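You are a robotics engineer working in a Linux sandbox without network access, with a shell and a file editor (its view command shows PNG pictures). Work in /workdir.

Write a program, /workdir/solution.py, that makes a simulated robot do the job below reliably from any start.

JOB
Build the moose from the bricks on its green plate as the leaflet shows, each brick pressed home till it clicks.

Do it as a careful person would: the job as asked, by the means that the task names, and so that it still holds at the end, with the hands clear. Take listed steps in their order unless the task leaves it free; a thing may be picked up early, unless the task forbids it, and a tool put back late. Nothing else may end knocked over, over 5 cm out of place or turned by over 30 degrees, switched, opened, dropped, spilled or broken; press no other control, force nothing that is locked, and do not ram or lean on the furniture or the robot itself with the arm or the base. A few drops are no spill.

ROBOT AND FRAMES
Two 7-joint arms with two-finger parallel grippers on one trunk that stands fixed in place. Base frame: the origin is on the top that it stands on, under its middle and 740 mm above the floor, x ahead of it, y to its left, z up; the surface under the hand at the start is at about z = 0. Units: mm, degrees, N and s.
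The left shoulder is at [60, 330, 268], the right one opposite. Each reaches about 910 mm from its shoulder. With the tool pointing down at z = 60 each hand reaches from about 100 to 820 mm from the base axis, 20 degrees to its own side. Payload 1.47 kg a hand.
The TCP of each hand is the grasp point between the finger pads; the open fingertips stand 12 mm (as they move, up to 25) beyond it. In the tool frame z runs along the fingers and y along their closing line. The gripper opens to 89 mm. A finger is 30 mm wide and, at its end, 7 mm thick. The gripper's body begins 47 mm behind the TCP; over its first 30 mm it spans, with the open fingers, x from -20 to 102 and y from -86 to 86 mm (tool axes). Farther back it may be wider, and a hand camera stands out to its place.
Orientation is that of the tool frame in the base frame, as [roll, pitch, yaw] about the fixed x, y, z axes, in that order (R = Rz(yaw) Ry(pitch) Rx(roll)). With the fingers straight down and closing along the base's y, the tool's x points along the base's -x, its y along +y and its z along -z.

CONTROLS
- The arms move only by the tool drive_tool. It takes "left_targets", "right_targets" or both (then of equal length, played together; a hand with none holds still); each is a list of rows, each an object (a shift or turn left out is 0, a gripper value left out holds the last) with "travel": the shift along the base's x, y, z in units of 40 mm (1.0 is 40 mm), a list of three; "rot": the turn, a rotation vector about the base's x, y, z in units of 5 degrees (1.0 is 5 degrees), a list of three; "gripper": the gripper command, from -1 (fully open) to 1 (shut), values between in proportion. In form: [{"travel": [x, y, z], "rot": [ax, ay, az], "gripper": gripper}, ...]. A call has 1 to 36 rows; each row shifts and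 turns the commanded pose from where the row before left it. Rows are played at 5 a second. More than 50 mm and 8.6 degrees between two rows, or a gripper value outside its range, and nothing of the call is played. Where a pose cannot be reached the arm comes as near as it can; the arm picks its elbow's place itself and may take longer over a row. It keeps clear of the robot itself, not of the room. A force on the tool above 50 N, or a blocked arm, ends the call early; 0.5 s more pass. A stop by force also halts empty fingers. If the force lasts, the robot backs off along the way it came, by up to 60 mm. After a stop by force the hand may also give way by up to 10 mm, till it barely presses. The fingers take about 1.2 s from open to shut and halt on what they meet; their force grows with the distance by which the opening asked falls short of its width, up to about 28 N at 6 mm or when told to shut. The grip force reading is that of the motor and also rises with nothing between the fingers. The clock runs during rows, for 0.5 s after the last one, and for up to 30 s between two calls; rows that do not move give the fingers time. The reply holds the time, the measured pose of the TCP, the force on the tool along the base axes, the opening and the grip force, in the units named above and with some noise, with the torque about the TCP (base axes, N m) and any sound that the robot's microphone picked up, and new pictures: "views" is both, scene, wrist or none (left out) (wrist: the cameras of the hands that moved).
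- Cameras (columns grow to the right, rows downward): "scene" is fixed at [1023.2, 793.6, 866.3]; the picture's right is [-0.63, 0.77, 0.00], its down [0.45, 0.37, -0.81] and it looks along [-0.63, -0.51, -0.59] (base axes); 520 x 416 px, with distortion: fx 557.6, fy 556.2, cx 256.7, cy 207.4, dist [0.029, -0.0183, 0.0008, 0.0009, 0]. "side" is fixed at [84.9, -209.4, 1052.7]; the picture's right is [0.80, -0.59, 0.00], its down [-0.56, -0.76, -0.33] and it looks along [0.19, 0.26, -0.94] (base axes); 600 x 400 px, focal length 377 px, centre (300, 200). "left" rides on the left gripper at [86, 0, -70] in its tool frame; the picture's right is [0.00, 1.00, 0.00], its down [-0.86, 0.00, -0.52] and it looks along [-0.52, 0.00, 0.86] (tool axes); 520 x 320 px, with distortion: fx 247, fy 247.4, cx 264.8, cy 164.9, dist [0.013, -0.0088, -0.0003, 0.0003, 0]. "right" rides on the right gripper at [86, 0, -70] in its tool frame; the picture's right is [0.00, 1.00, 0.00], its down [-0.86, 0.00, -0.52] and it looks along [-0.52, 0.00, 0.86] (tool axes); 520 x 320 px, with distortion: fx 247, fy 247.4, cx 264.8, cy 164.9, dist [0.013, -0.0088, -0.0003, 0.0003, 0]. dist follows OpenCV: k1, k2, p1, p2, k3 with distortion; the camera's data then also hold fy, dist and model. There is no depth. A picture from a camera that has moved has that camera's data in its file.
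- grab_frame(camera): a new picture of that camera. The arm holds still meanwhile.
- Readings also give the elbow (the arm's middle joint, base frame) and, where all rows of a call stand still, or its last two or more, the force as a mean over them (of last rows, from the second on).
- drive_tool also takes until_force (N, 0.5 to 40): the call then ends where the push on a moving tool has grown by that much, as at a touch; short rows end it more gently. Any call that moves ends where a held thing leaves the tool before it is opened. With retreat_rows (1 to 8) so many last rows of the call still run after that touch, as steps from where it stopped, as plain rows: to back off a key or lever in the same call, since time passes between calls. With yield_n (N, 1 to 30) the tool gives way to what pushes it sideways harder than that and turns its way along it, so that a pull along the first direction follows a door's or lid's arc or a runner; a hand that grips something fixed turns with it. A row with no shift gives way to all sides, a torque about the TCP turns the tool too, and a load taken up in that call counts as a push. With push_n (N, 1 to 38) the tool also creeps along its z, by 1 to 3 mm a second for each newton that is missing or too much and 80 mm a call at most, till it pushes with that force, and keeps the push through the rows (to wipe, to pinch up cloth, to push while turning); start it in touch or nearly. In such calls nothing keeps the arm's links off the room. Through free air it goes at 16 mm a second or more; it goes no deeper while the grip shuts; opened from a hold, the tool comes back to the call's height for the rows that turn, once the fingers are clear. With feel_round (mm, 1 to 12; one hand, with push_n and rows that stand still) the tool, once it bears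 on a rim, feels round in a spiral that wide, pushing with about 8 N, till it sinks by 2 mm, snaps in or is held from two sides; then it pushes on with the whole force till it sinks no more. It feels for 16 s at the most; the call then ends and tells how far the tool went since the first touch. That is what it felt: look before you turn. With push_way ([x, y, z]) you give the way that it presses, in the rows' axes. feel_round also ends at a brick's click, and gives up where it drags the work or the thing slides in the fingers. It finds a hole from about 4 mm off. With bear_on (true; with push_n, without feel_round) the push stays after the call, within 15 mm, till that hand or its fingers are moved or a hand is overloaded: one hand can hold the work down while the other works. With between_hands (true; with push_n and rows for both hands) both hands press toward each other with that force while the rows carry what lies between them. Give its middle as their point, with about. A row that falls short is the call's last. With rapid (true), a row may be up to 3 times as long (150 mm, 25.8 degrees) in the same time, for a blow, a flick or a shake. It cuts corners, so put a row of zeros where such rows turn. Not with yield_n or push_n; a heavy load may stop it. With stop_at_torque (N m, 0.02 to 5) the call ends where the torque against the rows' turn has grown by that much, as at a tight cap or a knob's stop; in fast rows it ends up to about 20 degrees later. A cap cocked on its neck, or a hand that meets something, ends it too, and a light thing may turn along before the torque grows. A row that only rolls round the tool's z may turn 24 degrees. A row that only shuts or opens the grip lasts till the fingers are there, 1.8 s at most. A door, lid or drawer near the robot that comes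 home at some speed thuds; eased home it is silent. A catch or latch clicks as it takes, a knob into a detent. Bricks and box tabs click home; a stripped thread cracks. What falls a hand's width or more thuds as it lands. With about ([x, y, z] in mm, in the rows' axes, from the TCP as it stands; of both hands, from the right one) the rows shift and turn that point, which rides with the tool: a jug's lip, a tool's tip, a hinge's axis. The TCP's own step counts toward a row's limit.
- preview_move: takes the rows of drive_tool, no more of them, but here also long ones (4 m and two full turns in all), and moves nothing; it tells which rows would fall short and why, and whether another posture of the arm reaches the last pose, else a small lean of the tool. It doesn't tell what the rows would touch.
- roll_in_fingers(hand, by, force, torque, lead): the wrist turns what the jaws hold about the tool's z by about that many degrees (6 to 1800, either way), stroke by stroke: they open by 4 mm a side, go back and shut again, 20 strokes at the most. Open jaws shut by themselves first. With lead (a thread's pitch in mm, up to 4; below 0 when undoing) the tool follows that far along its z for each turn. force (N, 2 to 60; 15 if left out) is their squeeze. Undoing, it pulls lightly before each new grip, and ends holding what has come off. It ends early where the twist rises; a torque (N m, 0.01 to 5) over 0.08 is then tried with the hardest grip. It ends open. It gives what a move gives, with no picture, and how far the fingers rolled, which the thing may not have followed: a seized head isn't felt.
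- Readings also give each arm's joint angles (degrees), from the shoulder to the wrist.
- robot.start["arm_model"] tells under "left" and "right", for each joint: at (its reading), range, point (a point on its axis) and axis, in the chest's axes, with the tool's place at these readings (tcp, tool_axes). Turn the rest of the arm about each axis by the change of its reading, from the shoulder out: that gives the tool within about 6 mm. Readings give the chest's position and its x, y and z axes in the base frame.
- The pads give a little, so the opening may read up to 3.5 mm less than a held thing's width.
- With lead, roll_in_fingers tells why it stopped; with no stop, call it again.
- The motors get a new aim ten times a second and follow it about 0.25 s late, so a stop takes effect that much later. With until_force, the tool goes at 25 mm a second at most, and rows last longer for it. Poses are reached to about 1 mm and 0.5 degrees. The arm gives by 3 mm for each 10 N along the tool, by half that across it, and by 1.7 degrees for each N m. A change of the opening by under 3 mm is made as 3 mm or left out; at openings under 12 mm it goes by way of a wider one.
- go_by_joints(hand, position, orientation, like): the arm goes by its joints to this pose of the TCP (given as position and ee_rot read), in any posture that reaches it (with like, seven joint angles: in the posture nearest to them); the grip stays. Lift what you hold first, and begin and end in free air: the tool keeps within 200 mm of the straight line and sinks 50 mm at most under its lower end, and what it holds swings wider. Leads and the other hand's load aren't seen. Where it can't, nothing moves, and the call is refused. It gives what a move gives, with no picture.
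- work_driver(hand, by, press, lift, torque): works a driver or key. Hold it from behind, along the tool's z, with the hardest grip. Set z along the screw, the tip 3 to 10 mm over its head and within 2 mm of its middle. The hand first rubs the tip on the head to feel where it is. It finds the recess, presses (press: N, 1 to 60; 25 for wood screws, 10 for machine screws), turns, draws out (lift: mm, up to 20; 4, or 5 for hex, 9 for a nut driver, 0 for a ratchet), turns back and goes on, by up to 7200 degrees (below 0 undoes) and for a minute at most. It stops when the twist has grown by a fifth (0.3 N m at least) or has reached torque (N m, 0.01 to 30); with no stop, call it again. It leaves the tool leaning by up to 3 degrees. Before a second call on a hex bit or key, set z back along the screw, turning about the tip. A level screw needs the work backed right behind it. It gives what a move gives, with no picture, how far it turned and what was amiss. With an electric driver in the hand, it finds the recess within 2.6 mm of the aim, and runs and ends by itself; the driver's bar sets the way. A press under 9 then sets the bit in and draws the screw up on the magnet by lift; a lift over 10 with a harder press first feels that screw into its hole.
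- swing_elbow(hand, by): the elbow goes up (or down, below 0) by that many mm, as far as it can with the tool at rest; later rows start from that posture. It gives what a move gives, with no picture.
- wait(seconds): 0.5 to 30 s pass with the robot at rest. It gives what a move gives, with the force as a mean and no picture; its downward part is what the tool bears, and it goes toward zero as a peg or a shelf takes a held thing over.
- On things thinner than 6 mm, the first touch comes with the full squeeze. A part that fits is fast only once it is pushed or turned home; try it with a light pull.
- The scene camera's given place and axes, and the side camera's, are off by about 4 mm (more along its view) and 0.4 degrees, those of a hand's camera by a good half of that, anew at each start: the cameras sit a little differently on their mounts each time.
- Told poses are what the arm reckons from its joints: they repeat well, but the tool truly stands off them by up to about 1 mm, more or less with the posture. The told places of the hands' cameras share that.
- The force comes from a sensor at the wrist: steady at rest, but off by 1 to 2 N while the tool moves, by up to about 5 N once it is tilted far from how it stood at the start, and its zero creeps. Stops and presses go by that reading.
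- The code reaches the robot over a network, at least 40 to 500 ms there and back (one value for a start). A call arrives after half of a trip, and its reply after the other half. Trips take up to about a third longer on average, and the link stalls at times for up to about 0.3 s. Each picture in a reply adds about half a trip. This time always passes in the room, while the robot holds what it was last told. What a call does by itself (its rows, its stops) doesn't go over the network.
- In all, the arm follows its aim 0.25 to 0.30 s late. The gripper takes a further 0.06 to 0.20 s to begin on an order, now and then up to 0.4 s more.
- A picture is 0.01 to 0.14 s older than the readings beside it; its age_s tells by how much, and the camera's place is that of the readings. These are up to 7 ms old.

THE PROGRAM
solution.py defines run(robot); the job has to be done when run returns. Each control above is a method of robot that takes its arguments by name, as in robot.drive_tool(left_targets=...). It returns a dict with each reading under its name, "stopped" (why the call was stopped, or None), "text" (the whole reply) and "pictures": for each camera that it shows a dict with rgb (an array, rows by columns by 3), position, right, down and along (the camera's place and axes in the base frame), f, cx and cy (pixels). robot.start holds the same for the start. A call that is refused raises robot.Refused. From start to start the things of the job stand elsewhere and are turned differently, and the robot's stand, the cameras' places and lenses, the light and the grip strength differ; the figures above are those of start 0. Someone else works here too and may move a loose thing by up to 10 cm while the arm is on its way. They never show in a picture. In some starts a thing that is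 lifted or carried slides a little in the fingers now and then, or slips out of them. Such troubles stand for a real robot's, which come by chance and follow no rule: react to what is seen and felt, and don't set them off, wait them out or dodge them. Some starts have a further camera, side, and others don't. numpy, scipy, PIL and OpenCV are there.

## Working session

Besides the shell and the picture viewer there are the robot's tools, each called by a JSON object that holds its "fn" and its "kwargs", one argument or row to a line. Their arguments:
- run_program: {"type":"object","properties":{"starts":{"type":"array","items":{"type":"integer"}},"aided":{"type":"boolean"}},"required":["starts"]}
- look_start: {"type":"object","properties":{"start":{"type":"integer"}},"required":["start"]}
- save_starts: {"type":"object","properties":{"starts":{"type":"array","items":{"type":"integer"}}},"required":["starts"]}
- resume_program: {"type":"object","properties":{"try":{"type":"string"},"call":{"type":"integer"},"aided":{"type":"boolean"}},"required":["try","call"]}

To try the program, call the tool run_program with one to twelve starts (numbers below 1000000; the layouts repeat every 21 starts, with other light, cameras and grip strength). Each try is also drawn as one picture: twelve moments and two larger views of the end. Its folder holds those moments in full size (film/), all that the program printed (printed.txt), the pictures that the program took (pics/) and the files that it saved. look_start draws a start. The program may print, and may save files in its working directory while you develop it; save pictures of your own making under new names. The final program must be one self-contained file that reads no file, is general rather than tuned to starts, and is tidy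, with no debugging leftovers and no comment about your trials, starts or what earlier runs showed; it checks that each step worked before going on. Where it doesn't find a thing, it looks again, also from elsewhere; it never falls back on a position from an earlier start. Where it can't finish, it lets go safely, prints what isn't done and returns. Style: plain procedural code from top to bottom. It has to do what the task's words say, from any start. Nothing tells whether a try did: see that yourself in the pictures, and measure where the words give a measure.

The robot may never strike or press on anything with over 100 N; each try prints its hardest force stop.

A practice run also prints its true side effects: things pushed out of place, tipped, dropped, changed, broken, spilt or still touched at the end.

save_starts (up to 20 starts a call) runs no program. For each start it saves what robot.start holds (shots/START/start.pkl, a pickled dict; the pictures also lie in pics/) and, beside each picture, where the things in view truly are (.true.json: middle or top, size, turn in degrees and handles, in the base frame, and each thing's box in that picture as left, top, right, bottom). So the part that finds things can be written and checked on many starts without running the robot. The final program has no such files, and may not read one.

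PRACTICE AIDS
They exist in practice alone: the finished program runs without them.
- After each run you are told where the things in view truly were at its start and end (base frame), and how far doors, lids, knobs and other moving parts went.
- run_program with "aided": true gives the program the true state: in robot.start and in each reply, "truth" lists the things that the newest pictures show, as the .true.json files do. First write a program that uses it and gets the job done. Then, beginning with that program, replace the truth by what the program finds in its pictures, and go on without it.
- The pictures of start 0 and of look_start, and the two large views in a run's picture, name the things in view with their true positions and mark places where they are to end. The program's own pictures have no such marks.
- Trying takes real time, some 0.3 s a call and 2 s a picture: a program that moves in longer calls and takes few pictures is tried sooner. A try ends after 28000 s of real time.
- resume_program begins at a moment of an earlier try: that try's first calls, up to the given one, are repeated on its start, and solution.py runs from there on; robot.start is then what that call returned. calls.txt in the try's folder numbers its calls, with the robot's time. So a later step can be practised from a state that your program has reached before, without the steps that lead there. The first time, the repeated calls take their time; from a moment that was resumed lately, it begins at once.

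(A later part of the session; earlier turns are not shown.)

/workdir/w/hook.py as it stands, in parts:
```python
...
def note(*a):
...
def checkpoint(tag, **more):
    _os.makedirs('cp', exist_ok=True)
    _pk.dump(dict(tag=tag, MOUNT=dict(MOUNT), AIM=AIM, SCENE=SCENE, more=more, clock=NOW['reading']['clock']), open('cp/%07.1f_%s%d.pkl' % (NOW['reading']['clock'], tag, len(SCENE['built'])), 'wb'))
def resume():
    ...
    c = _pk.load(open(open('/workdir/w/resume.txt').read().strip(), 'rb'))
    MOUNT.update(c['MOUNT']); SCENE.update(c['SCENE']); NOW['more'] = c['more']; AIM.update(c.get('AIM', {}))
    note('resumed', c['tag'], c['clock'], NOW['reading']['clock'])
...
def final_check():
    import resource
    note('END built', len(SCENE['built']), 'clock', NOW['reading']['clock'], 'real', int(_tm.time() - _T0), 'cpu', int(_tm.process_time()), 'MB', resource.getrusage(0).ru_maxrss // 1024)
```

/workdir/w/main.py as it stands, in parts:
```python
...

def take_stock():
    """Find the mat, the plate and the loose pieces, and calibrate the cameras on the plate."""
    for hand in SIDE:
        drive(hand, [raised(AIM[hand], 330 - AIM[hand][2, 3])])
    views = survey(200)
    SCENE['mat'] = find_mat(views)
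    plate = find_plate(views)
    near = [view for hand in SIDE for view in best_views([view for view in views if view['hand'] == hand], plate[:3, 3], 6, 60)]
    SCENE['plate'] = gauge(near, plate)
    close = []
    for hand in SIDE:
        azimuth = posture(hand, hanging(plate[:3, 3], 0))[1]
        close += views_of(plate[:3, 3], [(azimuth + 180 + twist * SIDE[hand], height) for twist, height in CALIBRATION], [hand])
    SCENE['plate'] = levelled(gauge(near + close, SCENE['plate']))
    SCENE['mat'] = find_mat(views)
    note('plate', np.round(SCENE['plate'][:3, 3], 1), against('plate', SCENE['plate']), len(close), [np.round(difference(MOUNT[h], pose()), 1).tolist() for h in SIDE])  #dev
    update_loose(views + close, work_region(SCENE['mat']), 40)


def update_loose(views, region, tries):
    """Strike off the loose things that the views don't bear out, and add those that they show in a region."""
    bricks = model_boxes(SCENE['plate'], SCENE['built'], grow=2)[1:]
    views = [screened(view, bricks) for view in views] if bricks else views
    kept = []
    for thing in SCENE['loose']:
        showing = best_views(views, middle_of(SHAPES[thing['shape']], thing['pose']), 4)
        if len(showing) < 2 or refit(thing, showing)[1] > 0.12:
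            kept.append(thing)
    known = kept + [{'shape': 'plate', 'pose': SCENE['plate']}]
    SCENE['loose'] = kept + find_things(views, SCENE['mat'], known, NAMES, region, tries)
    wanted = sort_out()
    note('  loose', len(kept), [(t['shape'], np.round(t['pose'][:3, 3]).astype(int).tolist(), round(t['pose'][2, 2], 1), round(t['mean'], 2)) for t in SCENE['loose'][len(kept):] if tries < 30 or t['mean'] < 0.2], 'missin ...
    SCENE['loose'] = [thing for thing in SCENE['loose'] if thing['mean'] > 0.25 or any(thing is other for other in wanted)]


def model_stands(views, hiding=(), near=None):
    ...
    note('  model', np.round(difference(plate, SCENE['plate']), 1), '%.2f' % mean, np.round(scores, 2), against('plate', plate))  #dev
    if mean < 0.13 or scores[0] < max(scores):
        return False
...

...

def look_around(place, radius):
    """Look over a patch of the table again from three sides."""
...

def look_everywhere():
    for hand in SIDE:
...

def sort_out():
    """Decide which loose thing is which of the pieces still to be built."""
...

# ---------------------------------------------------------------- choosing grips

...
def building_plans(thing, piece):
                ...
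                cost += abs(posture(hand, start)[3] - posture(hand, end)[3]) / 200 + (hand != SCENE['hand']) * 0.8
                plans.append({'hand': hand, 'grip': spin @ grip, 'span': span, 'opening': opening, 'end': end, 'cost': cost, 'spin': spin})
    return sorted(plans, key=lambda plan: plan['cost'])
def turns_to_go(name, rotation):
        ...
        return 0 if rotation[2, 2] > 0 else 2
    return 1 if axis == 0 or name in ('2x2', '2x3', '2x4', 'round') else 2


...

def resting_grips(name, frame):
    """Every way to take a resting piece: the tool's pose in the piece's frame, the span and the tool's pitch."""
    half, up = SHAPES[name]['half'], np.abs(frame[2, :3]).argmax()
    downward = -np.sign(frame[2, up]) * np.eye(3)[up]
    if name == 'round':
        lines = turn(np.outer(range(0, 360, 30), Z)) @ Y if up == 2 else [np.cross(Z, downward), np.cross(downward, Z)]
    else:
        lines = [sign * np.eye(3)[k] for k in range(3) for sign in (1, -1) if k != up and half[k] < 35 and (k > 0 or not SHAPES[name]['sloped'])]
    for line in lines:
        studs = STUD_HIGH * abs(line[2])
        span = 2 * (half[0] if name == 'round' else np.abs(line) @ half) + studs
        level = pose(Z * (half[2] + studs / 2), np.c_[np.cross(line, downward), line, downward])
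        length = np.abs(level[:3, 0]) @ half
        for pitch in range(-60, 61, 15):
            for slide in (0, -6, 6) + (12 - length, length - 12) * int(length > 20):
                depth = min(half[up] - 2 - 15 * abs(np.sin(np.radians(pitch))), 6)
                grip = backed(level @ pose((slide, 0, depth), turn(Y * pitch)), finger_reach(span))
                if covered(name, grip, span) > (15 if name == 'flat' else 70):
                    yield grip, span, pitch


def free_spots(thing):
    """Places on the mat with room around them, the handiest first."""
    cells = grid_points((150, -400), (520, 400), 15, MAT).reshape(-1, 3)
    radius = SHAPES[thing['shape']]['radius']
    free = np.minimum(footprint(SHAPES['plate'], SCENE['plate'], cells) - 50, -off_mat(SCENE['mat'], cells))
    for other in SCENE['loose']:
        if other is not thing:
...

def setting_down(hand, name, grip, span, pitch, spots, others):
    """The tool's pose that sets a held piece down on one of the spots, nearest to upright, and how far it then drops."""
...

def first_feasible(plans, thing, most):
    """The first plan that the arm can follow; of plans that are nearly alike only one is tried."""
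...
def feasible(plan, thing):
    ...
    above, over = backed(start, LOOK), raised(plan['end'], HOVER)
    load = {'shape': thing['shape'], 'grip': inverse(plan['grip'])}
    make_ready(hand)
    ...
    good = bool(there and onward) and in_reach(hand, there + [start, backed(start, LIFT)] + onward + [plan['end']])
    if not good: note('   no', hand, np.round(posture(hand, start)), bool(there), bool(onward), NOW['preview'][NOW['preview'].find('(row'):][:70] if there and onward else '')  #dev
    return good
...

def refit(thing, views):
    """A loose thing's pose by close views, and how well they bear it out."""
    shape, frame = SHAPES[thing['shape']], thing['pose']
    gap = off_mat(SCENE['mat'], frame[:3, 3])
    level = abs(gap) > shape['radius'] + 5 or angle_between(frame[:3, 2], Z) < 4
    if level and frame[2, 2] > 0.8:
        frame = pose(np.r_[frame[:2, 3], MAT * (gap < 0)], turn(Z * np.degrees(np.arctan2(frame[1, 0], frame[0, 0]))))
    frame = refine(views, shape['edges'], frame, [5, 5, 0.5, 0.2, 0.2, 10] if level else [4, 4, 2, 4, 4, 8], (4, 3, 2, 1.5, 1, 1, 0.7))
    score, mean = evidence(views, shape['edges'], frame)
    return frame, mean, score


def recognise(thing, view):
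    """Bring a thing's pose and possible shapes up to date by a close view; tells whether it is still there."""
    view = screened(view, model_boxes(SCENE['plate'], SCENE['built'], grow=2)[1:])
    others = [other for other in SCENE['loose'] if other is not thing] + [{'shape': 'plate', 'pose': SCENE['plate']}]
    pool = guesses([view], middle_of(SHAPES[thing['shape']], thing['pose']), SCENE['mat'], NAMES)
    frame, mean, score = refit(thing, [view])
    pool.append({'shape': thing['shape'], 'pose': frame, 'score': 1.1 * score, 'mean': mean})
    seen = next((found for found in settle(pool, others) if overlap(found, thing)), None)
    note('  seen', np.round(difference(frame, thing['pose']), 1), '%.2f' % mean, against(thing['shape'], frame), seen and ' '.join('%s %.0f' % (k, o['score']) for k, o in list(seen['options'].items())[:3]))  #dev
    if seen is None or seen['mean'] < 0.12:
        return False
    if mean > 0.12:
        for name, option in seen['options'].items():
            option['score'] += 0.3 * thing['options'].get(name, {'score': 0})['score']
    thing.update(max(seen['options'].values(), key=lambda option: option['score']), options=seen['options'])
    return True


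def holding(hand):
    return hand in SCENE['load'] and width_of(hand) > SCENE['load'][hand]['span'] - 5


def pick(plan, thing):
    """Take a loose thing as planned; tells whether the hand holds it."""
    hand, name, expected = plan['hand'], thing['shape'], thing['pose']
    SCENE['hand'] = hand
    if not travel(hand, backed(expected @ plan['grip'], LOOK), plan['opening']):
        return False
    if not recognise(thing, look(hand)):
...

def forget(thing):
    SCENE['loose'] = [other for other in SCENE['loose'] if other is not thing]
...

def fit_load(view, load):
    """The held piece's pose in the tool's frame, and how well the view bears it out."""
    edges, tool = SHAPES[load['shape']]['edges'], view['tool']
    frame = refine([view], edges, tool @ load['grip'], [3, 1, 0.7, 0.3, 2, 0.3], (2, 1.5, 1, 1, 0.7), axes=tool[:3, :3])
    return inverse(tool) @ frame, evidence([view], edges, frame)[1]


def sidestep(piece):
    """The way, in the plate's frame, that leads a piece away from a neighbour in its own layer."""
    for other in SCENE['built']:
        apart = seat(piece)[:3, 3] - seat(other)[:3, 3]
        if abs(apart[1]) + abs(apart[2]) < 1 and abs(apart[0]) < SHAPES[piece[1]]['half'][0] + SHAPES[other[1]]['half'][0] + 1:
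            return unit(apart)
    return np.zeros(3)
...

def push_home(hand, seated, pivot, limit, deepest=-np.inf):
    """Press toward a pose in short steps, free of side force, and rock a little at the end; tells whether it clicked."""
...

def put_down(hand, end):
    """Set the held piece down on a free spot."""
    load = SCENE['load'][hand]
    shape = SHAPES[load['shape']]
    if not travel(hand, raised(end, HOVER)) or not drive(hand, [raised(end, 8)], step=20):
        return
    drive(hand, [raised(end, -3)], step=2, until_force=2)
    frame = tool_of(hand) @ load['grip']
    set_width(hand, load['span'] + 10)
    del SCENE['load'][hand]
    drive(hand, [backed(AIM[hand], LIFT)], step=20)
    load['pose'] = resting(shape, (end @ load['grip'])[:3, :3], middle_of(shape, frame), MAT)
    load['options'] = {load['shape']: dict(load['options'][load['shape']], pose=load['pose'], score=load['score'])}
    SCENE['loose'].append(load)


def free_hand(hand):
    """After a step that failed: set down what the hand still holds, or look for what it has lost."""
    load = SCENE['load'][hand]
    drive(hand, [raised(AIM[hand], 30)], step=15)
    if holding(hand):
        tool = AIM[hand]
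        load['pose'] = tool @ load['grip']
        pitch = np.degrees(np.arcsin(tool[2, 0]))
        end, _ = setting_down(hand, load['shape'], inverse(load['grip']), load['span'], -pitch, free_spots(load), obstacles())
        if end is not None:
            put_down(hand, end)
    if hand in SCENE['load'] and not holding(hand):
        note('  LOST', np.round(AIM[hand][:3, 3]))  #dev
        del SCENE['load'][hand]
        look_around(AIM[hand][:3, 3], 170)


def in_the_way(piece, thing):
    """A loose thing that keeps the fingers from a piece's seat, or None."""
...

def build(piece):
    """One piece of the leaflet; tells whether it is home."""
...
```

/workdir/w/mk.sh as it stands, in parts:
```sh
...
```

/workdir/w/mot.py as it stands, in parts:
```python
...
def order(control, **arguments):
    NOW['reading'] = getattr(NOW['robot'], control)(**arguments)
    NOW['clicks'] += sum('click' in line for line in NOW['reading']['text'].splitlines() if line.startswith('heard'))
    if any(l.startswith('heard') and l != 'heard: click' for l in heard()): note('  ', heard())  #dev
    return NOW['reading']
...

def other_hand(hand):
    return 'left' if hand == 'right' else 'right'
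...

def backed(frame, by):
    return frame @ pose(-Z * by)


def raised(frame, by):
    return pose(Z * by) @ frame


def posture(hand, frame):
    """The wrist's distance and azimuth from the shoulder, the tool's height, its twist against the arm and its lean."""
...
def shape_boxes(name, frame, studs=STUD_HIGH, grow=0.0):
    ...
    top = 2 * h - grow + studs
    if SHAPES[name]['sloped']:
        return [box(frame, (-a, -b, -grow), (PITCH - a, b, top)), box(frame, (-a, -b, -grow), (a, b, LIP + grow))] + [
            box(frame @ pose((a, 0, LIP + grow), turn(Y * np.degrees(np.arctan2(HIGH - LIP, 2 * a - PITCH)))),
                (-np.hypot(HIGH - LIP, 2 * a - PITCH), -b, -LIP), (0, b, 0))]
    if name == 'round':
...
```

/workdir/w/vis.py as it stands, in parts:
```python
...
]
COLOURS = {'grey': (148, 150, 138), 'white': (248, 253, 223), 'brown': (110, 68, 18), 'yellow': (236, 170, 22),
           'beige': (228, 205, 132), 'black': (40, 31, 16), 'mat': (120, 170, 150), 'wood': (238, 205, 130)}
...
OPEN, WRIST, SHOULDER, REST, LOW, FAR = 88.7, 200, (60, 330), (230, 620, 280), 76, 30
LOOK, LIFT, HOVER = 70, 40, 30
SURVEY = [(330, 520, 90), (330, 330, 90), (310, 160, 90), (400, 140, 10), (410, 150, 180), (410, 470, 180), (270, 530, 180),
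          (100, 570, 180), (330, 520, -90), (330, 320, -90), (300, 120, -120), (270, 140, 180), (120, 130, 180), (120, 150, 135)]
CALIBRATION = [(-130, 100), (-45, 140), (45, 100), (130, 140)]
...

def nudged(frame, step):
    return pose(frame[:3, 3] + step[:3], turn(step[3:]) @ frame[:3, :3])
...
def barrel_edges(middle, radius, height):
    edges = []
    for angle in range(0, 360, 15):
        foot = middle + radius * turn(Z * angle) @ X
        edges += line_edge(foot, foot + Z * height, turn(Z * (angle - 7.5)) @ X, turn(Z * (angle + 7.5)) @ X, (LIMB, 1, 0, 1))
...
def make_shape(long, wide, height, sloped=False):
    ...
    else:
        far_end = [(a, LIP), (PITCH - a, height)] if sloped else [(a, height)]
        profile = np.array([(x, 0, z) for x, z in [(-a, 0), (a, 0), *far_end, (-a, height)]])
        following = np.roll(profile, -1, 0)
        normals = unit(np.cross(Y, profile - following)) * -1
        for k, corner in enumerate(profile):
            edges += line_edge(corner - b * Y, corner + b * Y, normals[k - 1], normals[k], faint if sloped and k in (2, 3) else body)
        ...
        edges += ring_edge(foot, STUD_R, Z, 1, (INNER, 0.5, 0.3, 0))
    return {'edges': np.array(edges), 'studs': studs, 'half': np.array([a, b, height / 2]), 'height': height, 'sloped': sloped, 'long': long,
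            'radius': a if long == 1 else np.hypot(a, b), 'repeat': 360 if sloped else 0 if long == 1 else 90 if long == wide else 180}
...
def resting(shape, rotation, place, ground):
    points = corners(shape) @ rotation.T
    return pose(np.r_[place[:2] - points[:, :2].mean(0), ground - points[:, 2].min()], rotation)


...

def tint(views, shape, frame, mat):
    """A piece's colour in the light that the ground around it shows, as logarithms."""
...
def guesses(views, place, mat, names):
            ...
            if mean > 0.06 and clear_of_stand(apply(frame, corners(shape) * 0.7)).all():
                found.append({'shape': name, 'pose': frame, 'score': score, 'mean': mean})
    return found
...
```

View /workdir/w/a.png

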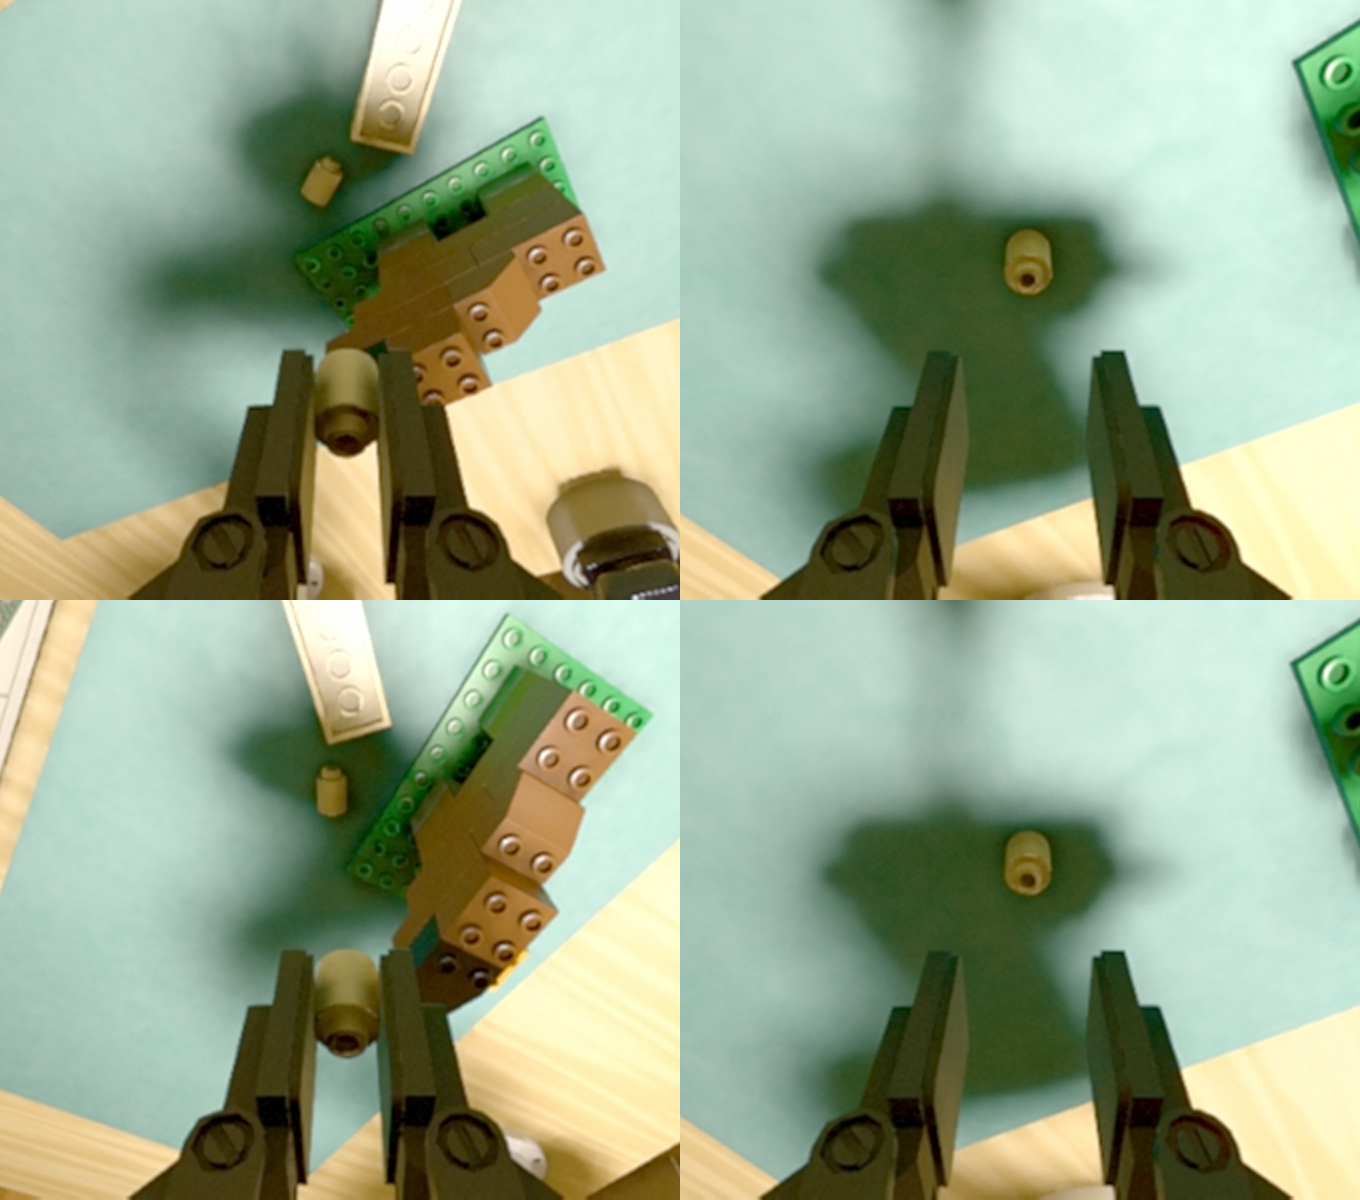

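```bash
cd /workdir/w; mkdir -p bak16; cp vis.py mot.py main.py hook.py bak16/; python3 - <<'EOF'
import re
def sub(path, old, new, n=1):
    s=open(path).read()
    assert s.count(old)==n, (path, old[:60], s.count(old))
    open(path,'w').write(s.replace(old,new))
V='vis.py'
sub(V,"""COLOURS = {""","""ANTLERS = LEAFLET[-4:]
COLOURS = {""")
sub(V,"LOOK, LIFT, HOVER = 70, 40, 30\n","LOOK, LIFT, HOVER = 70, 40, 30\nRETRIES = [(0, 0), (0, 0), (0, 0), (0.8, 0), (-0.8, 0), (0, 0.8), (0, -0.8)]\n")
sub(V,"""    return {'edges': np.array(edges), 'studs': studs,""","""    hull = np.array([(x, y, z) for x, _, z in profile for y in (-b, b)] + list(studs + Z * STUD_HIGH))
    return {'edges': np.array(edges), 'studs': studs, 'hull': hull,""")
sub(V,"""    edges = []
    if long == 1:
""","""    far_end = [(a, LIP), (PITCH - a, height)] if sloped else [(a, height)]
    profile = np.array([(x, 0, z) for x, z in [(-a, 0), (a, 0), *far_end, (-a, height)]])
    edges = []
    if long == 1:
""")
sub(V,"""        far_end = [(a, LIP), (PITCH - a, height)] if sloped else [(a, height)]
        profile = np.array([(x, 0, z) for x, z in [(-a, 0), (a, 0), *far_end, (-a, height)]])
        following""","""        following""")
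sub(V,"""    points = corners(shape) @ rotation.T
    return pose(np.r_[place[:2] - points[:, :2].mean(0), ground - points[:, 2].min()], rotation)
""","""    return pose(np.r_[place[:2] - rotation[:2, 2] * shape['height'] / 2, ground - (shape['hull'] @ rotation[2]).min()], rotation)
""")
sub(V,"""def tint(views""","""def grounded(shape, frame, mat):
    \"\"\"A piece's pose set flat on the mat or the table, or None if it leans or lies on something else.\"\"\"
    middle, axis = middle_of(shape, frame), np.abs(frame[2, :3]).argmax()
    up = frame[:3, axis] * np.sign(frame[2, axis])
    flat = resting(shape, turn(unit(np.cross(up, Z)) * angle_between(up, Z)) @ frame[:3, :3], middle, 0)
    height, gap = middle[2] - middle_of(shape, flat)[2], off_mat(mat, middle)
    at_edge = abs(gap) < shape['radius'] + 5
    ground = MAT * (height > MAT / 2 if at_edge else gap < 0)
    return raised(flat, ground) if angle_between(up, Z) < (4 if at_edge else 8) and abs(height - ground) < 5 else None


def tint(views""")
sub(V,"""                found.append({'shape': name, 'pose': frame, 'score': score, 'mean': mean})""",
"""                flat = grounded(shape, frame, mat)
                found.append({'shape': name, 'pose': frame if flat is None else flat, 'score': score, 'mean': mean})""")
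sub(V,"""def nudged(frame""","""def backed(frame, by):
    return frame @ pose(-Z * by)


def raised(frame, by):
    return pose(Z * by) @ frame


def nudged(frame""")
M='mot.py'
sub(M,"""def backed(frame, by):
    return frame @ pose(-Z * by)


def raised(frame, by):
    return pose(Z * by) @ frame


""","")
sub(M,"""    NOW['clicks'] += sum('click' in line for line in NOW['reading']['text'].splitlines() if line.startswith('heard'))
""","""    NOW['sounds'] = ' '.join(line for line in NOW['reading']['text'].splitlines() if line.startswith('heard'))
    NOW['joints'] += NOW['sounds'].count('click') - NOW['sounds'].count('pop')
""")
sub(M,"""def other_hand(hand):""","""def torque_of(hand):
    return np.array(NOW['reading'][hand + '_torque'])


def other_hand(hand):""")
EOF
python3 - <<'EOF'
s=open('/workdir/w/main.py').read()
def sub(old,new,n=1):
    global s
    assert s.count(old)==n,(old[:70],s.count(old)); s=s.replace(old,new)
def cut(a,b,new):
    global s
    i=s.index(a); j=s.index(b,i) if b else len(s); s=s[:i]+new+s[j:]

cut("def take_stock():","def update_loose",'''def take_stock():
    """Find the mat, the plate and the loose pieces, and calibrate the cameras on the plate; tells whether the plate is found."""
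    for hand in SIDE:
        drive(hand, [raised(AIM[hand], 330 - AIM[hand][2, 3])])
    views = []
    for height in (200, 250):
        views += survey(height)
        SCENE['mat'] = find_mat(views)
        plate = find_plate(views)
        near = [view for hand in SIDE for view in best_views([view for view in views if view['hand'] == hand], plate[:3, 3], 6, 60)]
        if SCENE['mat'] is not None and near:
            SCENE['plate'] = gauge(near, plate)
            note('gauged', evidence(near, SHAPES['plate']['edges'], SCENE['plate']))  #dev
            if evidence(near, SHAPES['plate']['edges'], SCENE['plate'])[1] > 0.08:
                break
        MOUNT.update({hand: pose() for hand in SIDE})
    else:
        return False
    close = []
    for hand in SIDE:
        azimuth = posture(hand, hanging(plate[:3, 3], 0))[1]
        close += views_of(plate[:3, 3], [(azimuth + 180 + twist * SIDE[hand], height) for twist, height in CALIBRATION], [hand])
    SCENE['plate'] = levelled(gauge(near + close, SCENE['plate']))
    SCENE['mat'] = find_mat(views)
    note('plate', np.round(SCENE['plate'][:3, 3], 1), against('plate', SCENE['plate']), len(close), [np.round(difference(MOUNT[h], pose()), 1).tolist() for h in SIDE])  #dev
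    update_loose(views + close, work_region(SCENE['mat']), 40)
    for thing in SCENE['loose']:
        thing['checked'] = False
    return True


''')
sub("""    SCENE['loose'] = kept + find_things(views, SCENE['mat'], known, NAMES, region, tries)
""","""    SCENE['loose'] = kept + [dict(thing, checked=True) for thing in find_things(views, SCENE['mat'], known, NAMES, region, tries)]
""")
sub("round(t['pose'][2, 2], 1), round(t['mean'], 2))","round(float(t['pose'][2, 2]), 2), round(float(t['mean']), 2))")
sub("if mean < 0.13 or scores[0] < max(scores):","if mean < 0.13 or scores[0] < max(scores) - 0.04:")
cut("def look_around(place","def look_everywhere",'''def views_around(place, hands=SIDE):
    return views_of(place, [(yaw, search_height()) for yaw in (180, 60, -60)], hands)


def look_around(place, radius, earlier=()):
    """Look over a patch of the table again from three sides."""
    views = views_around(place) + list(earlier)
    if views:
        cells = grid_points(*AREA, CELL, 0)
        update_loose(views, work_region(SCENE['mat']) & (np.linalg.norm((cells - place)[..., :2], axis=-1) < radius), 10)


def inspect_model(hands):
    """Look at the model from three sides; where clicks are missing, strike off the pieces that aren't in their seats."""
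    views = views_around(apply(SCENE['plate'], Z * 0), hands)
    if not views or not (model_stands(views) or find_model(views)):
        return
    for piece in SCENE['built'][::-1]:
        boxes = model_boxes(SCENE['plate'], SCENE['built'], studs=0, grow=-0.5)
        mean = evidence(views, SHAPES[piece[1]]['edges'], SCENE['plate'] @ seat(piece), boxes)[1]
        note('   piece', LEAFLET.index(piece), '%.2f' % mean, bears(piece))  #dev
        if NOW['joints'] < len(SCENE['built']) and not bears(piece) and mean < 0.03:
            SCENE['built'].remove(piece)
            SCENE['fallen'].add(piece[1])


''')
sub("views_around(apply(SCENE['plate'], Z * 0), hands)","views_around(SCENE['plate'][:3, 3], hands)")
cut("def sort_out():","# ---------------------------------------------------------------- choosing grips",'''def to_build():
    return [piece for piece in LEAFLET if piece not in SCENE['built']]


def sort_out():
    """Decide which loose thing is which of the pieces still to be built."""
    things = match_up(SCENE['loose'], to_build())
    for piece, thing in zip(to_build(), things):
        if thing:
            thing.update(shape=piece[1], pose=thing['options'][piece[1]]['pose'])
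    return things


''')
sub("""                plans.append({'hand': hand, 'grip': spin @ grip, 'span': span, 'opening': opening, 'end': end, 'cost': cost, 'spin': spin})""",
"""                plans.append({'hand': hand, 'grip': spin @ grip, 'held': inverse(spin @ grip), 'span': span, 'wide': span,
                              'opening': opening, 'end': end, 'cost': cost, 'spin': spin})""")
sub("""    return 1 if axis == 0 or name in ('2x2', '2x3', '2x4', 'round') else 2
""","""    if SHAPES[name]['sloped']:
        return 1 if axis == 0 and rotation[2, 0] > 0 else 2 if axis == 1 else 3
    return 1 if axis == 0 or SHAPES[name]['long'] < 6 else 2
""")
cut("def resting_grips(name","def free_spots",'''def resting_grips(name, frame):
    """Every way to take a resting piece; a short one may be taken askew, as the jaws then turn it square."""
    shape = SHAPES[name]
    half, up = shape['half'], np.abs(frame[2, :3]).argmax()
    downward = -np.sign(frame[2, up]) * np.eye(3)[up]
    if name == 'round':
        lines = turn(np.outer(range(0, 360, 20), Z)) @ Y if up == 2 else [np.cross(Z, downward), np.cross(downward, Z)]
    else:
        lines = [sign * np.eye(3)[k] for k in range(3) for sign in (1, -1) if k != up and half[k] < 35 and (k > 0 or not shape['sloped'])]
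    skews = (0, 20, -20, 38, -38) if name == '2x2' else (0,) if name == 'round' and up == 2 else (0, 18, -18)
    for line in lines:
        studs = STUD_HIGH * abs(line[2])
        span = 2 * (half[0] if name == 'round' else np.abs(line) @ half) + studs
        level = pose(Z * (half[2] + studs / 2), np.c_[np.cross(line, downward), line, downward])
        length = np.abs(level[:3, 0]) @ half
        for pitch, slide in product(range(-60, 61, 15), (0, -6, 6) + (12 - length, length - 12) * int(length > 20)):
            depth = min(half[up] - 2 - 15 * abs(np.sin(np.radians(pitch))), 6)
            tool = backed(pose(Z * depth, turn(Y * pitch)), finger_reach(span))
            square = level @ pose(X * slide) @ tool
            cover = covered(name, square, span)
            for skew in skews * int(cover > (15 if name == 'flat' else 70)):
                wide = span * np.cos(np.radians(skew)) + 2 * min(length + abs(slide), 20) * abs(np.sin(np.radians(skew)))
                yield {'grip': level @ pose(X * slide, turn(Z * skew)) @ tool, 'held': inverse(square), 'span': span, 'wide': wide, 'pitch': pitch,
                       'cost': abs(skew) / 25 + abs(slide) / 30 - min(cover, 300) / 100}


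''')
cut("def setting_down(hand","def first_feasible",'''def leans_for(name, held, pitch):
    """The turns of the tool from straight down at which a held piece lies level, nearest to upright first."""
    leans = [DOWN @ turn(Y * lean) for lean in (pitch, pitch - 90, pitch + 90) if abs(lean) <= 60]
    return sorted(leans, key=lambda lean: turns_to_go(name, lean @ held[:3, :3]))


def setting_down(hand, name, held, span, lean, spots, others):
    """The tool's pose that sets a held piece down on one of the spots, and how far it then drops."""
    for spot in spots:
        ends = [resting(SHAPES[name], turn(Z * yaw) @ lean @ held[:3, :3], spot, MAT) @ inverse(held) for yaw in range(0, 360, 30)]
        for end in sorted(ends, key=lambda end: effort(hand, end))[:5]:
            drop = max(0, 1 - gaps(hand_boxes(end, span), ground_boxes()).min())
            if within_reach(hand, end) and room(raised(end, drop), span, span + 10, others) > 5:
                return raised(end, drop), drop
    return None, np.inf


def moving_plans(thing, turning):
    """Ways to take a thing to a free spot on the mat, either turning it nearer to upright or not, the easiest first."""
    name, frame = thing['shape'], thing['pose']
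    others, spots, plans = obstacles(thing), free_spots(thing), []
    for plan in resting_grips(name, frame):
        start, lean = frame @ plan['grip'], leans_for(name, plan['held'], plan['pitch'])[0]
        hands = [hand for hand in SIDE if within_reach(hand, start)]
        if hands and turning == (turns_to_go(name, lean @ plan['held'][:3, :3]) < turns_to_go(name, frame[:3, :3])):
            start_room, opening = opening_for(start, plan['wide'], others)
            cost = plan['cost'] + (angle_between(start[:3, 2], -Z) / 30) ** 2 - start_room - gaps(hand_boxes(start, opening), STAND).min() / 4
            plans += [dict(plan, hand=hand, opening=opening, lean=lean, cost=cost + effort(hand, start)) for hand in hands if start_room > 0.5]
    for plan in sorted(plans, key=lambda plan: plan['cost']):
        end, drop = setting_down(plan['hand'], name, plan['held'], plan['span'], plan['lean'], spots, others)
        if drop < 8:
            yield dict(plan, end=end)


def thumb_grips(piece):
    """The tool's poses in the plate's frame with the fingertips on a seated piece's studs, and the opening for them."""
    shape = SHAPES[piece[1]]
    top, width, yaw = apply(seat(piece), shape['studs'].mean(0)), 0, piece[5] + 90
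    if piece in ANTLERS:
        across = apply(seat(twin_of(piece)), shape['studs'].mean(0))
        top, width, yaw = (top + across) / 2, np.linalg.norm(top - across) - 10, 0
    elif not shape['sloped']:
        top, width, yaw = studs_under(piece).mean(0) + Z * shape['height'], 12, piece[5]
    grips = [hanging(top + Z * (STUD_HIGH + finger_reach(width)), yaw + more) for more in (0, 180)]
    return [grip for grip in grips if gaps(hand_boxes(raised(grip, 3), width), model_boxes(pose(), SCENE['built'])).min() > 0], width


''')
sub("load = {'shape': thing['shape'], 'grip': inverse(plan['grip'])}","load = {'shape': thing['shape'], 'grip': plan['held']}")
sub("""    if not good: note('   no', hand, np.round(posture(hand, start)), bool(there), bool(onward), NOW['preview'][NOW['preview'].find('(row'):][:70] if there and onward else '')  #dev""",
"""    if not good: note('   no', hand[0], np.round(posture(hand, start)).astype(int), round(plan['wide'] - plan['span']), NOW['preview'][NOW['preview'].find('(row'):][1:70].replace('the arm would ', '') if there and onward else (bool(there), bool(onward)))  #dev""")
cut("def refit(thing","def forget",'''def refit(thing, views):
    """A loose thing's pose by close views, and how well they bear it out: as a mean, and as a sum."""
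    shape = SHAPES[thing['shape']]
    leaning = grounded(shape, thing['pose'], SCENE['mat']) is None
    freedom = [4, 4, 2, 4, 4, 8] if leaning else [5, 5, 0.5, 0.2, 0.2, 10]
    frame = refine(views, shape['edges'], thing['pose'], freedom, (4, 3, 2, 1.5, 1, 1, 0.7))
    score, mean = evidence(views, shape['edges'], frame)
    return frame, mean, score


def recognise(thing, view):
    """Bring a thing's pose up to date by a close view; tells whether it can be trusted."""
    view = screened(view, model_boxes(SCENE['plate'], SCENE['built'], grow=2)[1:])
    frame, mean, score = refit(thing, [view])
    checked, thing['checked'] = thing['checked'], False
    rivals = [] if checked else guesses([view], middle_of(SHAPES[thing['shape']], thing['pose']), SCENE['mat'], NAMES)
    note('  seen', np.round(difference(frame, thing['pose']), 1), '%.2f %.0f' % (mean, score), against(thing['shape'], frame), checked, ['%s %.0f' % (r['shape'], r['score']) for r in sorted(rivals, key=lambda r: -r['score']) if overlap(r, thing)][:2])  #dev
    if mean > 0.12 and all(rival['score'] < 1.2 * score for rival in rivals if overlap(rival, thing)):
        thing['pose'] = thing['options'][thing['shape']]['pose'] = frame
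        return True
    return checked


def holding(hand):
    return hand in SCENE['load'] and width_of(hand) > SCENE['load'][hand]['span'] - 5


def pick(plan, thing):
    """Take a loose thing as planned; tells whether the hand holds it."""
    hand, expected = plan['hand'], thing['pose']
    SCENE['hand'] = hand
    if not travel(hand, backed(expected @ plan['grip'], LOOK), plan['opening']):
        return False
    view = look(hand)
    if not recognise(thing, view):
        forget(thing)
        look_around(expected[:3, 3], 150, [view])
        return False
    change = difference(thing['pose'], expected)
    if np.linalg.norm(change[:3]) > 6 or np.linalg.norm(change[3:]) > 8:
        return False
    forget(thing)
    start = thing['pose'] @ plan['grip']
    if drive(hand, [backed(start, 24)]) and drive(hand, [start], step=5, until_force=4):
        set_width(hand, max(plan['span'] - 8, 0))
        if abs(width_of(hand) - plan['span'] + 1) > 1.5 or NOW['reading'][hand + '_gripper_force'] < 20 or len(SCENE['built']) == 0: note('  shut', width_of(hand), NOW['reading'][hand + '_gripper_force'], force_of(hand))  #dev
        if plan['span'] - 3.5 < width_of(hand) < plan['wide'] + 1.5:
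            SCENE['load'][hand] = dict(thing, grip=squared(inverse(tool_of(hand)) @ thing['pose'], plan['held']), span=plan['span'])
            return drive(hand, [backed(start, LIFT)], step=25)
        set_width(hand, plan['opening'])
    drive(hand, [backed(AIM[hand], 45)])
    look_around(expected[:3, 3], 150)
    return False


''')
cut("def fit_load(view","def sidestep",'''def fit_load(view, load):
    """The held piece's pose in the tool's frame, looked for farther along the pads if it has slid."""
    edges, tool, fits = SHAPES[load['shape']]['edges'], view['tool'], []
    for slide, sink in [(0, 0), (4, 0), (-4, 0), (0, 4), (8, 0), (-8, 0)]:
        start = tool @ pose((slide, 0, sink)) @ load['grip']
        frame = refine([view], edges, start, [3, 1, 0.7, 0.3, 2, 0.3], (2, 1.5, 1, 1, 0.7), axes=tool[:3, :3])
        fits.append((evidence([view], edges, frame)[1] - 0.12 * bool(fits), inverse(tool) @ frame))
    mean, grip = max(fits, key=lambda fit: fit[0])
    note('  load', np.round(difference(grip, load['grip']), 1), np.round([f[0] for f in fits], 2) if mean < 0.3 or mean > fits[0][0] else '%.2f' % mean)  #dev
    return grip


''')
cut("def push_home(hand","def put_down",'''def bears(piece):
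    """Whether another piece of the model stands on this one."""
    studs = apply(seat(piece), SHAPES[piece[1]]['studs'])
    return any(np.linalg.norm(studs - stud, axis=1).min() < 1 for other in SCENE['built'] for stud in studs_under(other))


def twin_of(piece):
    return ANTLERS[ANTLERS.index(piece) ^ 1]


def push_home(hand, seated, pivot, limit, joints, enough=-2.5):
    """Press toward a pose in short steps, free of side force, and rock a little at the end,
    till so many pieces have clicked or the tool is low enough; tells its height over the pose."""
    normal, start, zero = SCENE['plate'][:3, 2], tool_of(hand)[:3, 3], force_of(hand)
    outward = turn(Z * posture(hand, seated)[1]) @ X
    rocks = [X, -X + Y, -X - Y, X - Y, X + Y, -X]
    height = (start - seated[:3, 3]) @ normal
    depth, slant = height - max(-1.5, STUD_HIGH - limit / 2), 1.2
    log, t0 = [], torque_of(hand)  #dev
    for _ in range(14):
        force, moved, rock = force_of(hand) - zero, tool_of(hand)[:3, 3] - start, np.zeros(3)
        if force @ normal > 0.87 * limit:
            if not rocks or height > 2:
                break
            rock = 0.8 * rocks.pop(0)
        aside = 0.25 * force - 0.6 * moved - slant * outward
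        step = aside - normal * (aside @ normal + depth)
        went = command(hand, [pose(pivot + step, turn(rock)) @ pose(-pivot) @ AIM[hand]], step=3.5)
        height = (tool_of(hand) - seated)[:3, 3] @ normal
        log.append('%.1f/%.0f' % (height, (force_of(hand) - zero) @ normal) + 'r' * int(rock.any()) + ('(%.2f)' % ((torque_of(hand) - t0) @ SCENE['plate'][:3, 0]) if len(SCENE['built']) and SCENE['built'][-1][0] == 'beige' else '') + NOW['sounds'][6:].upper())  #dev
        if not went or NOW['joints'] >= joints or 'pop' in NOW['sounds'] or height < enough:
            break
        depth = np.clip(0.5 * (limit - (force_of(hand) - zero) @ normal), 0, 3.4)
        slant = 0.25 * depth
    note('  push', ' '.join(log), 'from', np.round((start - seated[:3, 3])[:2], 1), 'drift', np.round(tool_of(hand)[:2, 3] - start[:2], 1), np.round(force_of(hand)[:2], 1))  #dev
    command(hand, [pose(tool_of(hand)[:3, 3] + 0.15 * (force_of(hand) - zero) * [1, 1, 0], seated[:3, :3])], step=6)
    return height


def press_on(plan, piece):
    """Carry the held piece to its seat and push it onto its studs; tells whether it is on them.
    A hard push on one antler would pry the thin plate off, so those are only set on here."""
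    hand = plan['hand']
    load, target = SCENE['load'][hand], seat(piece)
    load['grip'] = load['grip'] @ plan['spin']
    limit, enough = min(14 + 3.2 * len(studs_under(piece)), 42), 2.4 if piece[1] == 'flat' else -2.5
    if piece in ANTLERS:
        limit, enough = 5 + 2.2 * len(studs_under(piece)), 1.5

    def tool_at(height, aside=0.0):
        return SCENE['plate'] @ pose(Z * height + aside * sidestep(piece)) @ target @ inverse(load['grip'])

    def line_up(bearing):
        view = look(hand)
        if not holding(hand):
            return False
        grip = fit_load(view, load)
        if not model_stands([view], shape_boxes(piece[1], view['tool'] @ grip, grow=0.5), target[:3, 3]):
            drive(hand, [raised(AIM[hand], 40)], step=20)
            inspect_model([hand])
            return False
        load['grip'] = pose(grip[:3, 3], load['grip'][:3, :3])
        if bearing:
            frame = view['tool'] @ load['grip']
            frame = raised(frame, STUD_HIGH - difference(frame, SCENE['plate'] @ target)[2])
            frame = refine([view], SHAPES[piece[1]]['edges'], frame, [2, 2, 0.05, 0.1, 0.1, 0.3], (1.5, 1, 1, 0.7))
            note('  bearing', np.round(difference(frame, SCENE['plate'] @ target), 1), np.round(difference(inverse(view['tool']) @ frame, load['grip']), 1))  #dev
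            load['grip'][:3, 3] = (inverse(view['tool']) @ frame)[:3, 3]
        return True

    if not travel(hand, tool_at(HOVER)) or not line_up(False):
        return False
    if sidestep(piece).any() and not (drive(hand, [tool_at(HOVER - 3, 2)]) and drive(hand, [tool_at(8, 2)], step=5, until_force=3)):
        return False
    checkpoint('press', plan=plan, piece=piece)  #dev
    for tried, (along, across) in enumerate(RETRIES):
        shift, joints = pose((along, across, 0)), len(SCENE['built']) + 1
        if not drive(hand, [tool_at(7) @ shift], step=10):
            return False
        home_in(hand, tool_at(7) @ shift)
        pivot = apply(SCENE['plate'], studs_under(piece).mean(0))
        if push_home(hand, tool_at(0), pivot, limit + 0.5 * tried, joints, enough) < 2.8 or NOW['joints'] >= joints:
            set_width(hand, load['span'] + 7)
            del SCENE['load'][hand]
            drive(hand, [raised(AIM[hand], 35)], step=20)
            return True
        if not line_up(True):
            return False
    return False


def thumb_press(piece, joints):
    """Press on a piece of the model with the fingertips, on an antler together with its twin, till so many pieces have clicked."""
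    grips, width = thumb_grips(piece)
    options = [(hand, grip, SCENE['plate'] @ grip) for hand in SIDE for grip in grips]
    options = [(effort(hand, tool) + abs(posture(hand, tool)[3] - posture(hand, AIM[hand])[3]) / 60 + 3 * (hand != SCENE['hand']), hand, grip)
               for hand, grip, tool in options if within_reach(hand, tool)]
    for _, hand, grip in sorted(options, key=lambda option: option[0]):
        make_ready(hand)
        if not travel(hand, SCENE['plate'] @ raised(grip, HOVER), width):
            continue
        SCENE['hand'] = hand
        set_width(hand, width)
        if not model_stands([look(hand)], near=grip[:3, 3]):
            inspect_model(SIDE)
        elif drive(hand, [SCENE['plate'] @ raised(grip, 7)], step=10):
            seated = SCENE['plate'] @ grip
            limit = min(20 + 3.2 * len(studs_under(piece)) * (1 + (piece in ANTLERS)), 42)
            push_home(hand, seated, apply(seated, Z * finger_reach(width)), limit, joints)
            drive(hand, [raised(AIM[hand], 35)], step=20)
        return


def secure():
    """Press on the model, the newest piece first, till each piece has clicked; a lone antler waits for its twin."""
    for piece in SCENE['built'][::-1] + SCENE['built'][-1:]:
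        waiting = [other for other in SCENE['built'] if other in ANTLERS and twin_of(other) not in SCENE['built']]
        joints = len(SCENE['built']) - len(waiting)
        if NOW['joints'] >= joints:
            return
        if piece in SCENE['built'] and piece not in waiting:
            thumb_press(piece, joints)
    if NOW['joints'] < joints:
        inspect_model(SIDE)


''')
cut("def put_down(hand","def in_the_way",'''def put_down(hand, end):
    """Set the held piece down on a free spot."""
    load = SCENE['load'][hand]
    shape = SHAPES[load['shape']]
    if not travel(hand, raised(end, HOVER)) or not drive(hand, [raised(end, 8)], step=20):
        return
    drive(hand, [raised(end, -3)], step=2, until_force=2)
    frame = tool_of(hand) @ load['grip']
    set_width(hand, width_of(hand) + 11)
    del SCENE['load'][hand]
    drive(hand, [backed(AIM[hand], LIFT)], step=20)
    load['pose'] = resting(shape, (end @ load['grip'])[:3, :3], middle_of(shape, frame), MAT)
    load['options'] = {load['shape']: dict(load['options'][load['shape']], pose=load['pose'], score=load['score'])}
    SCENE['loose'].append(load)


def free_hand(hand):
    """After a step that failed: set down what the hand still holds, or look for what it has lost."""
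    load = SCENE['load'][hand]
    drive(hand, [raised(AIM[hand], 30)], step=15)
    if holding(hand):
        load['pose'] = AIM[hand] @ load['grip']
        lean = leans_for(load['shape'], load['grip'], -np.degrees(np.arcsin(AIM[hand][2, 0])))[0]
        end, _ = setting_down(hand, load['shape'], load['grip'], load['span'], lean, free_spots(load), obstacles())
        if end is not None:
            put_down(hand, end)
    if hand in SCENE['load'] and not holding(hand):
        note('  LOST', np.round(AIM[hand][:3, 3]))  #dev
        del SCENE['load'][hand]
        SCENE['fallen'].add(load['shape'])
        look_around(AIM[hand][:3, 3], 170)


''')
cut("def build(piece):",None,'''def move_aside(thing):
    """Take a thing to a free spot, turning it upright if need be; tells whether there was a way to."""
    plan = first_feasible(moving_plans(thing, True), thing, 30) or first_feasible(moving_plans(thing, False), thing, 50)
    if plan: note('  move', thing['shape'], plan['hand'], np.round(posture(plan['hand'], thing['pose'] @ plan['grip'])).astype(int), round(plan['wide'] - plan['span']), np.round(plan['end'][:3, 3]), NOW['reading']['clock'])  #dev
    if plan and pick(plan, thing):
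        put_down(plan['hand'], plan['end'])
    return plan is not None


def next_step():
    """One try at the next piece of the leaflet; tells whether it is on the model."""
    for hand in list(SCENE['load']):
        free_hand(hand)
    piece, thing = to_build()[0], sort_out()[0]
    if thing is None:
        look_everywhere()
        return False
    plan = first_feasible(building_plans(thing, piece), thing, 5)
    note(LEAFLET.index(piece), *piece[:2], np.round(thing['pose'][:3, 3]), plan and '%s %.1f' % (plan['hand'], plan['cost']), 't', NOW['reading']['clock'], int(_tm.time() - _T0))  #dev
    if plan is None:
        thing = in_the_way(piece, thing) or thing
        near = [other for other in SCENE['loose'] if other is not thing and np.linalg.norm(difference(other['pose'], thing['pose'])[:2]) < 90]
        if not any(move_aside(other) for other in [thing] + near):
            forget(thing)
            look_around(thing['pose'][:3, 3], 80)
        return False
    if not (pick(plan, thing) and press_on(plan, piece)):
        return False
    SCENE['built'].append(piece)
    secure()
    return True


def run(robot):
    NOW.update(robot=robot, reading=robot.start, joints=0)
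    AIM.update({hand: tool_of(hand) for hand in SIDE})
    SCENE.update(loose=[], built=[], fallen=set(), load={}, hand='left')
    if not resume() and not take_stock():  #dev: if not take_stock():
        print('Not done: the green plate was not found, so nothing is built.')
        return
    failures = 0
    for _ in range(6 * len(LEAFLET)):
        checkpoint('step')  #dev
        if not to_build() or failures == 12:
            break
        failures = 0 if next_step() else failures + 1
    for hand in list(SCENE['load']):
        free_hand(hand)
    for hand in SIDE:
        park(hand)
    for piece in to_build():
        print('Not done: the %s %s piece is not on the model.' % piece[:2])
    if NOW['joints'] < len(SCENE['built']):
        print('Not done: %d of the pieces on the model did not click.' % (len(SCENE['built']) - NOW['joints']))
    final_check()  #dev
''')
sub("def next_step():","def next_step():")
open('/workdir/w/main.py','w').write(s)
h=open('/workdir/w/hook.py').read()
h=h.replace("more=more, clock","more=more, joints=NOW['joints'], clock").replace("AIM.update(c.get('AIM', {}))","AIM.update(c.get('AIM', {})); NOW['joints'] = c.get('joints', len(SCENE['built'])); SCENE.setdefault('fallen', set()); [t.setdefault('checked', False) for t in SCENE['loose']]")
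h=h.replace("note('END built', len(SCENE['built']),","note('END built', len(SCENE['built']), 'joints', NOW['joints'],")
open('/workdir/w/hook.py','w').write(h)
EOF
./mk.sh
```

```text
(no output)
```

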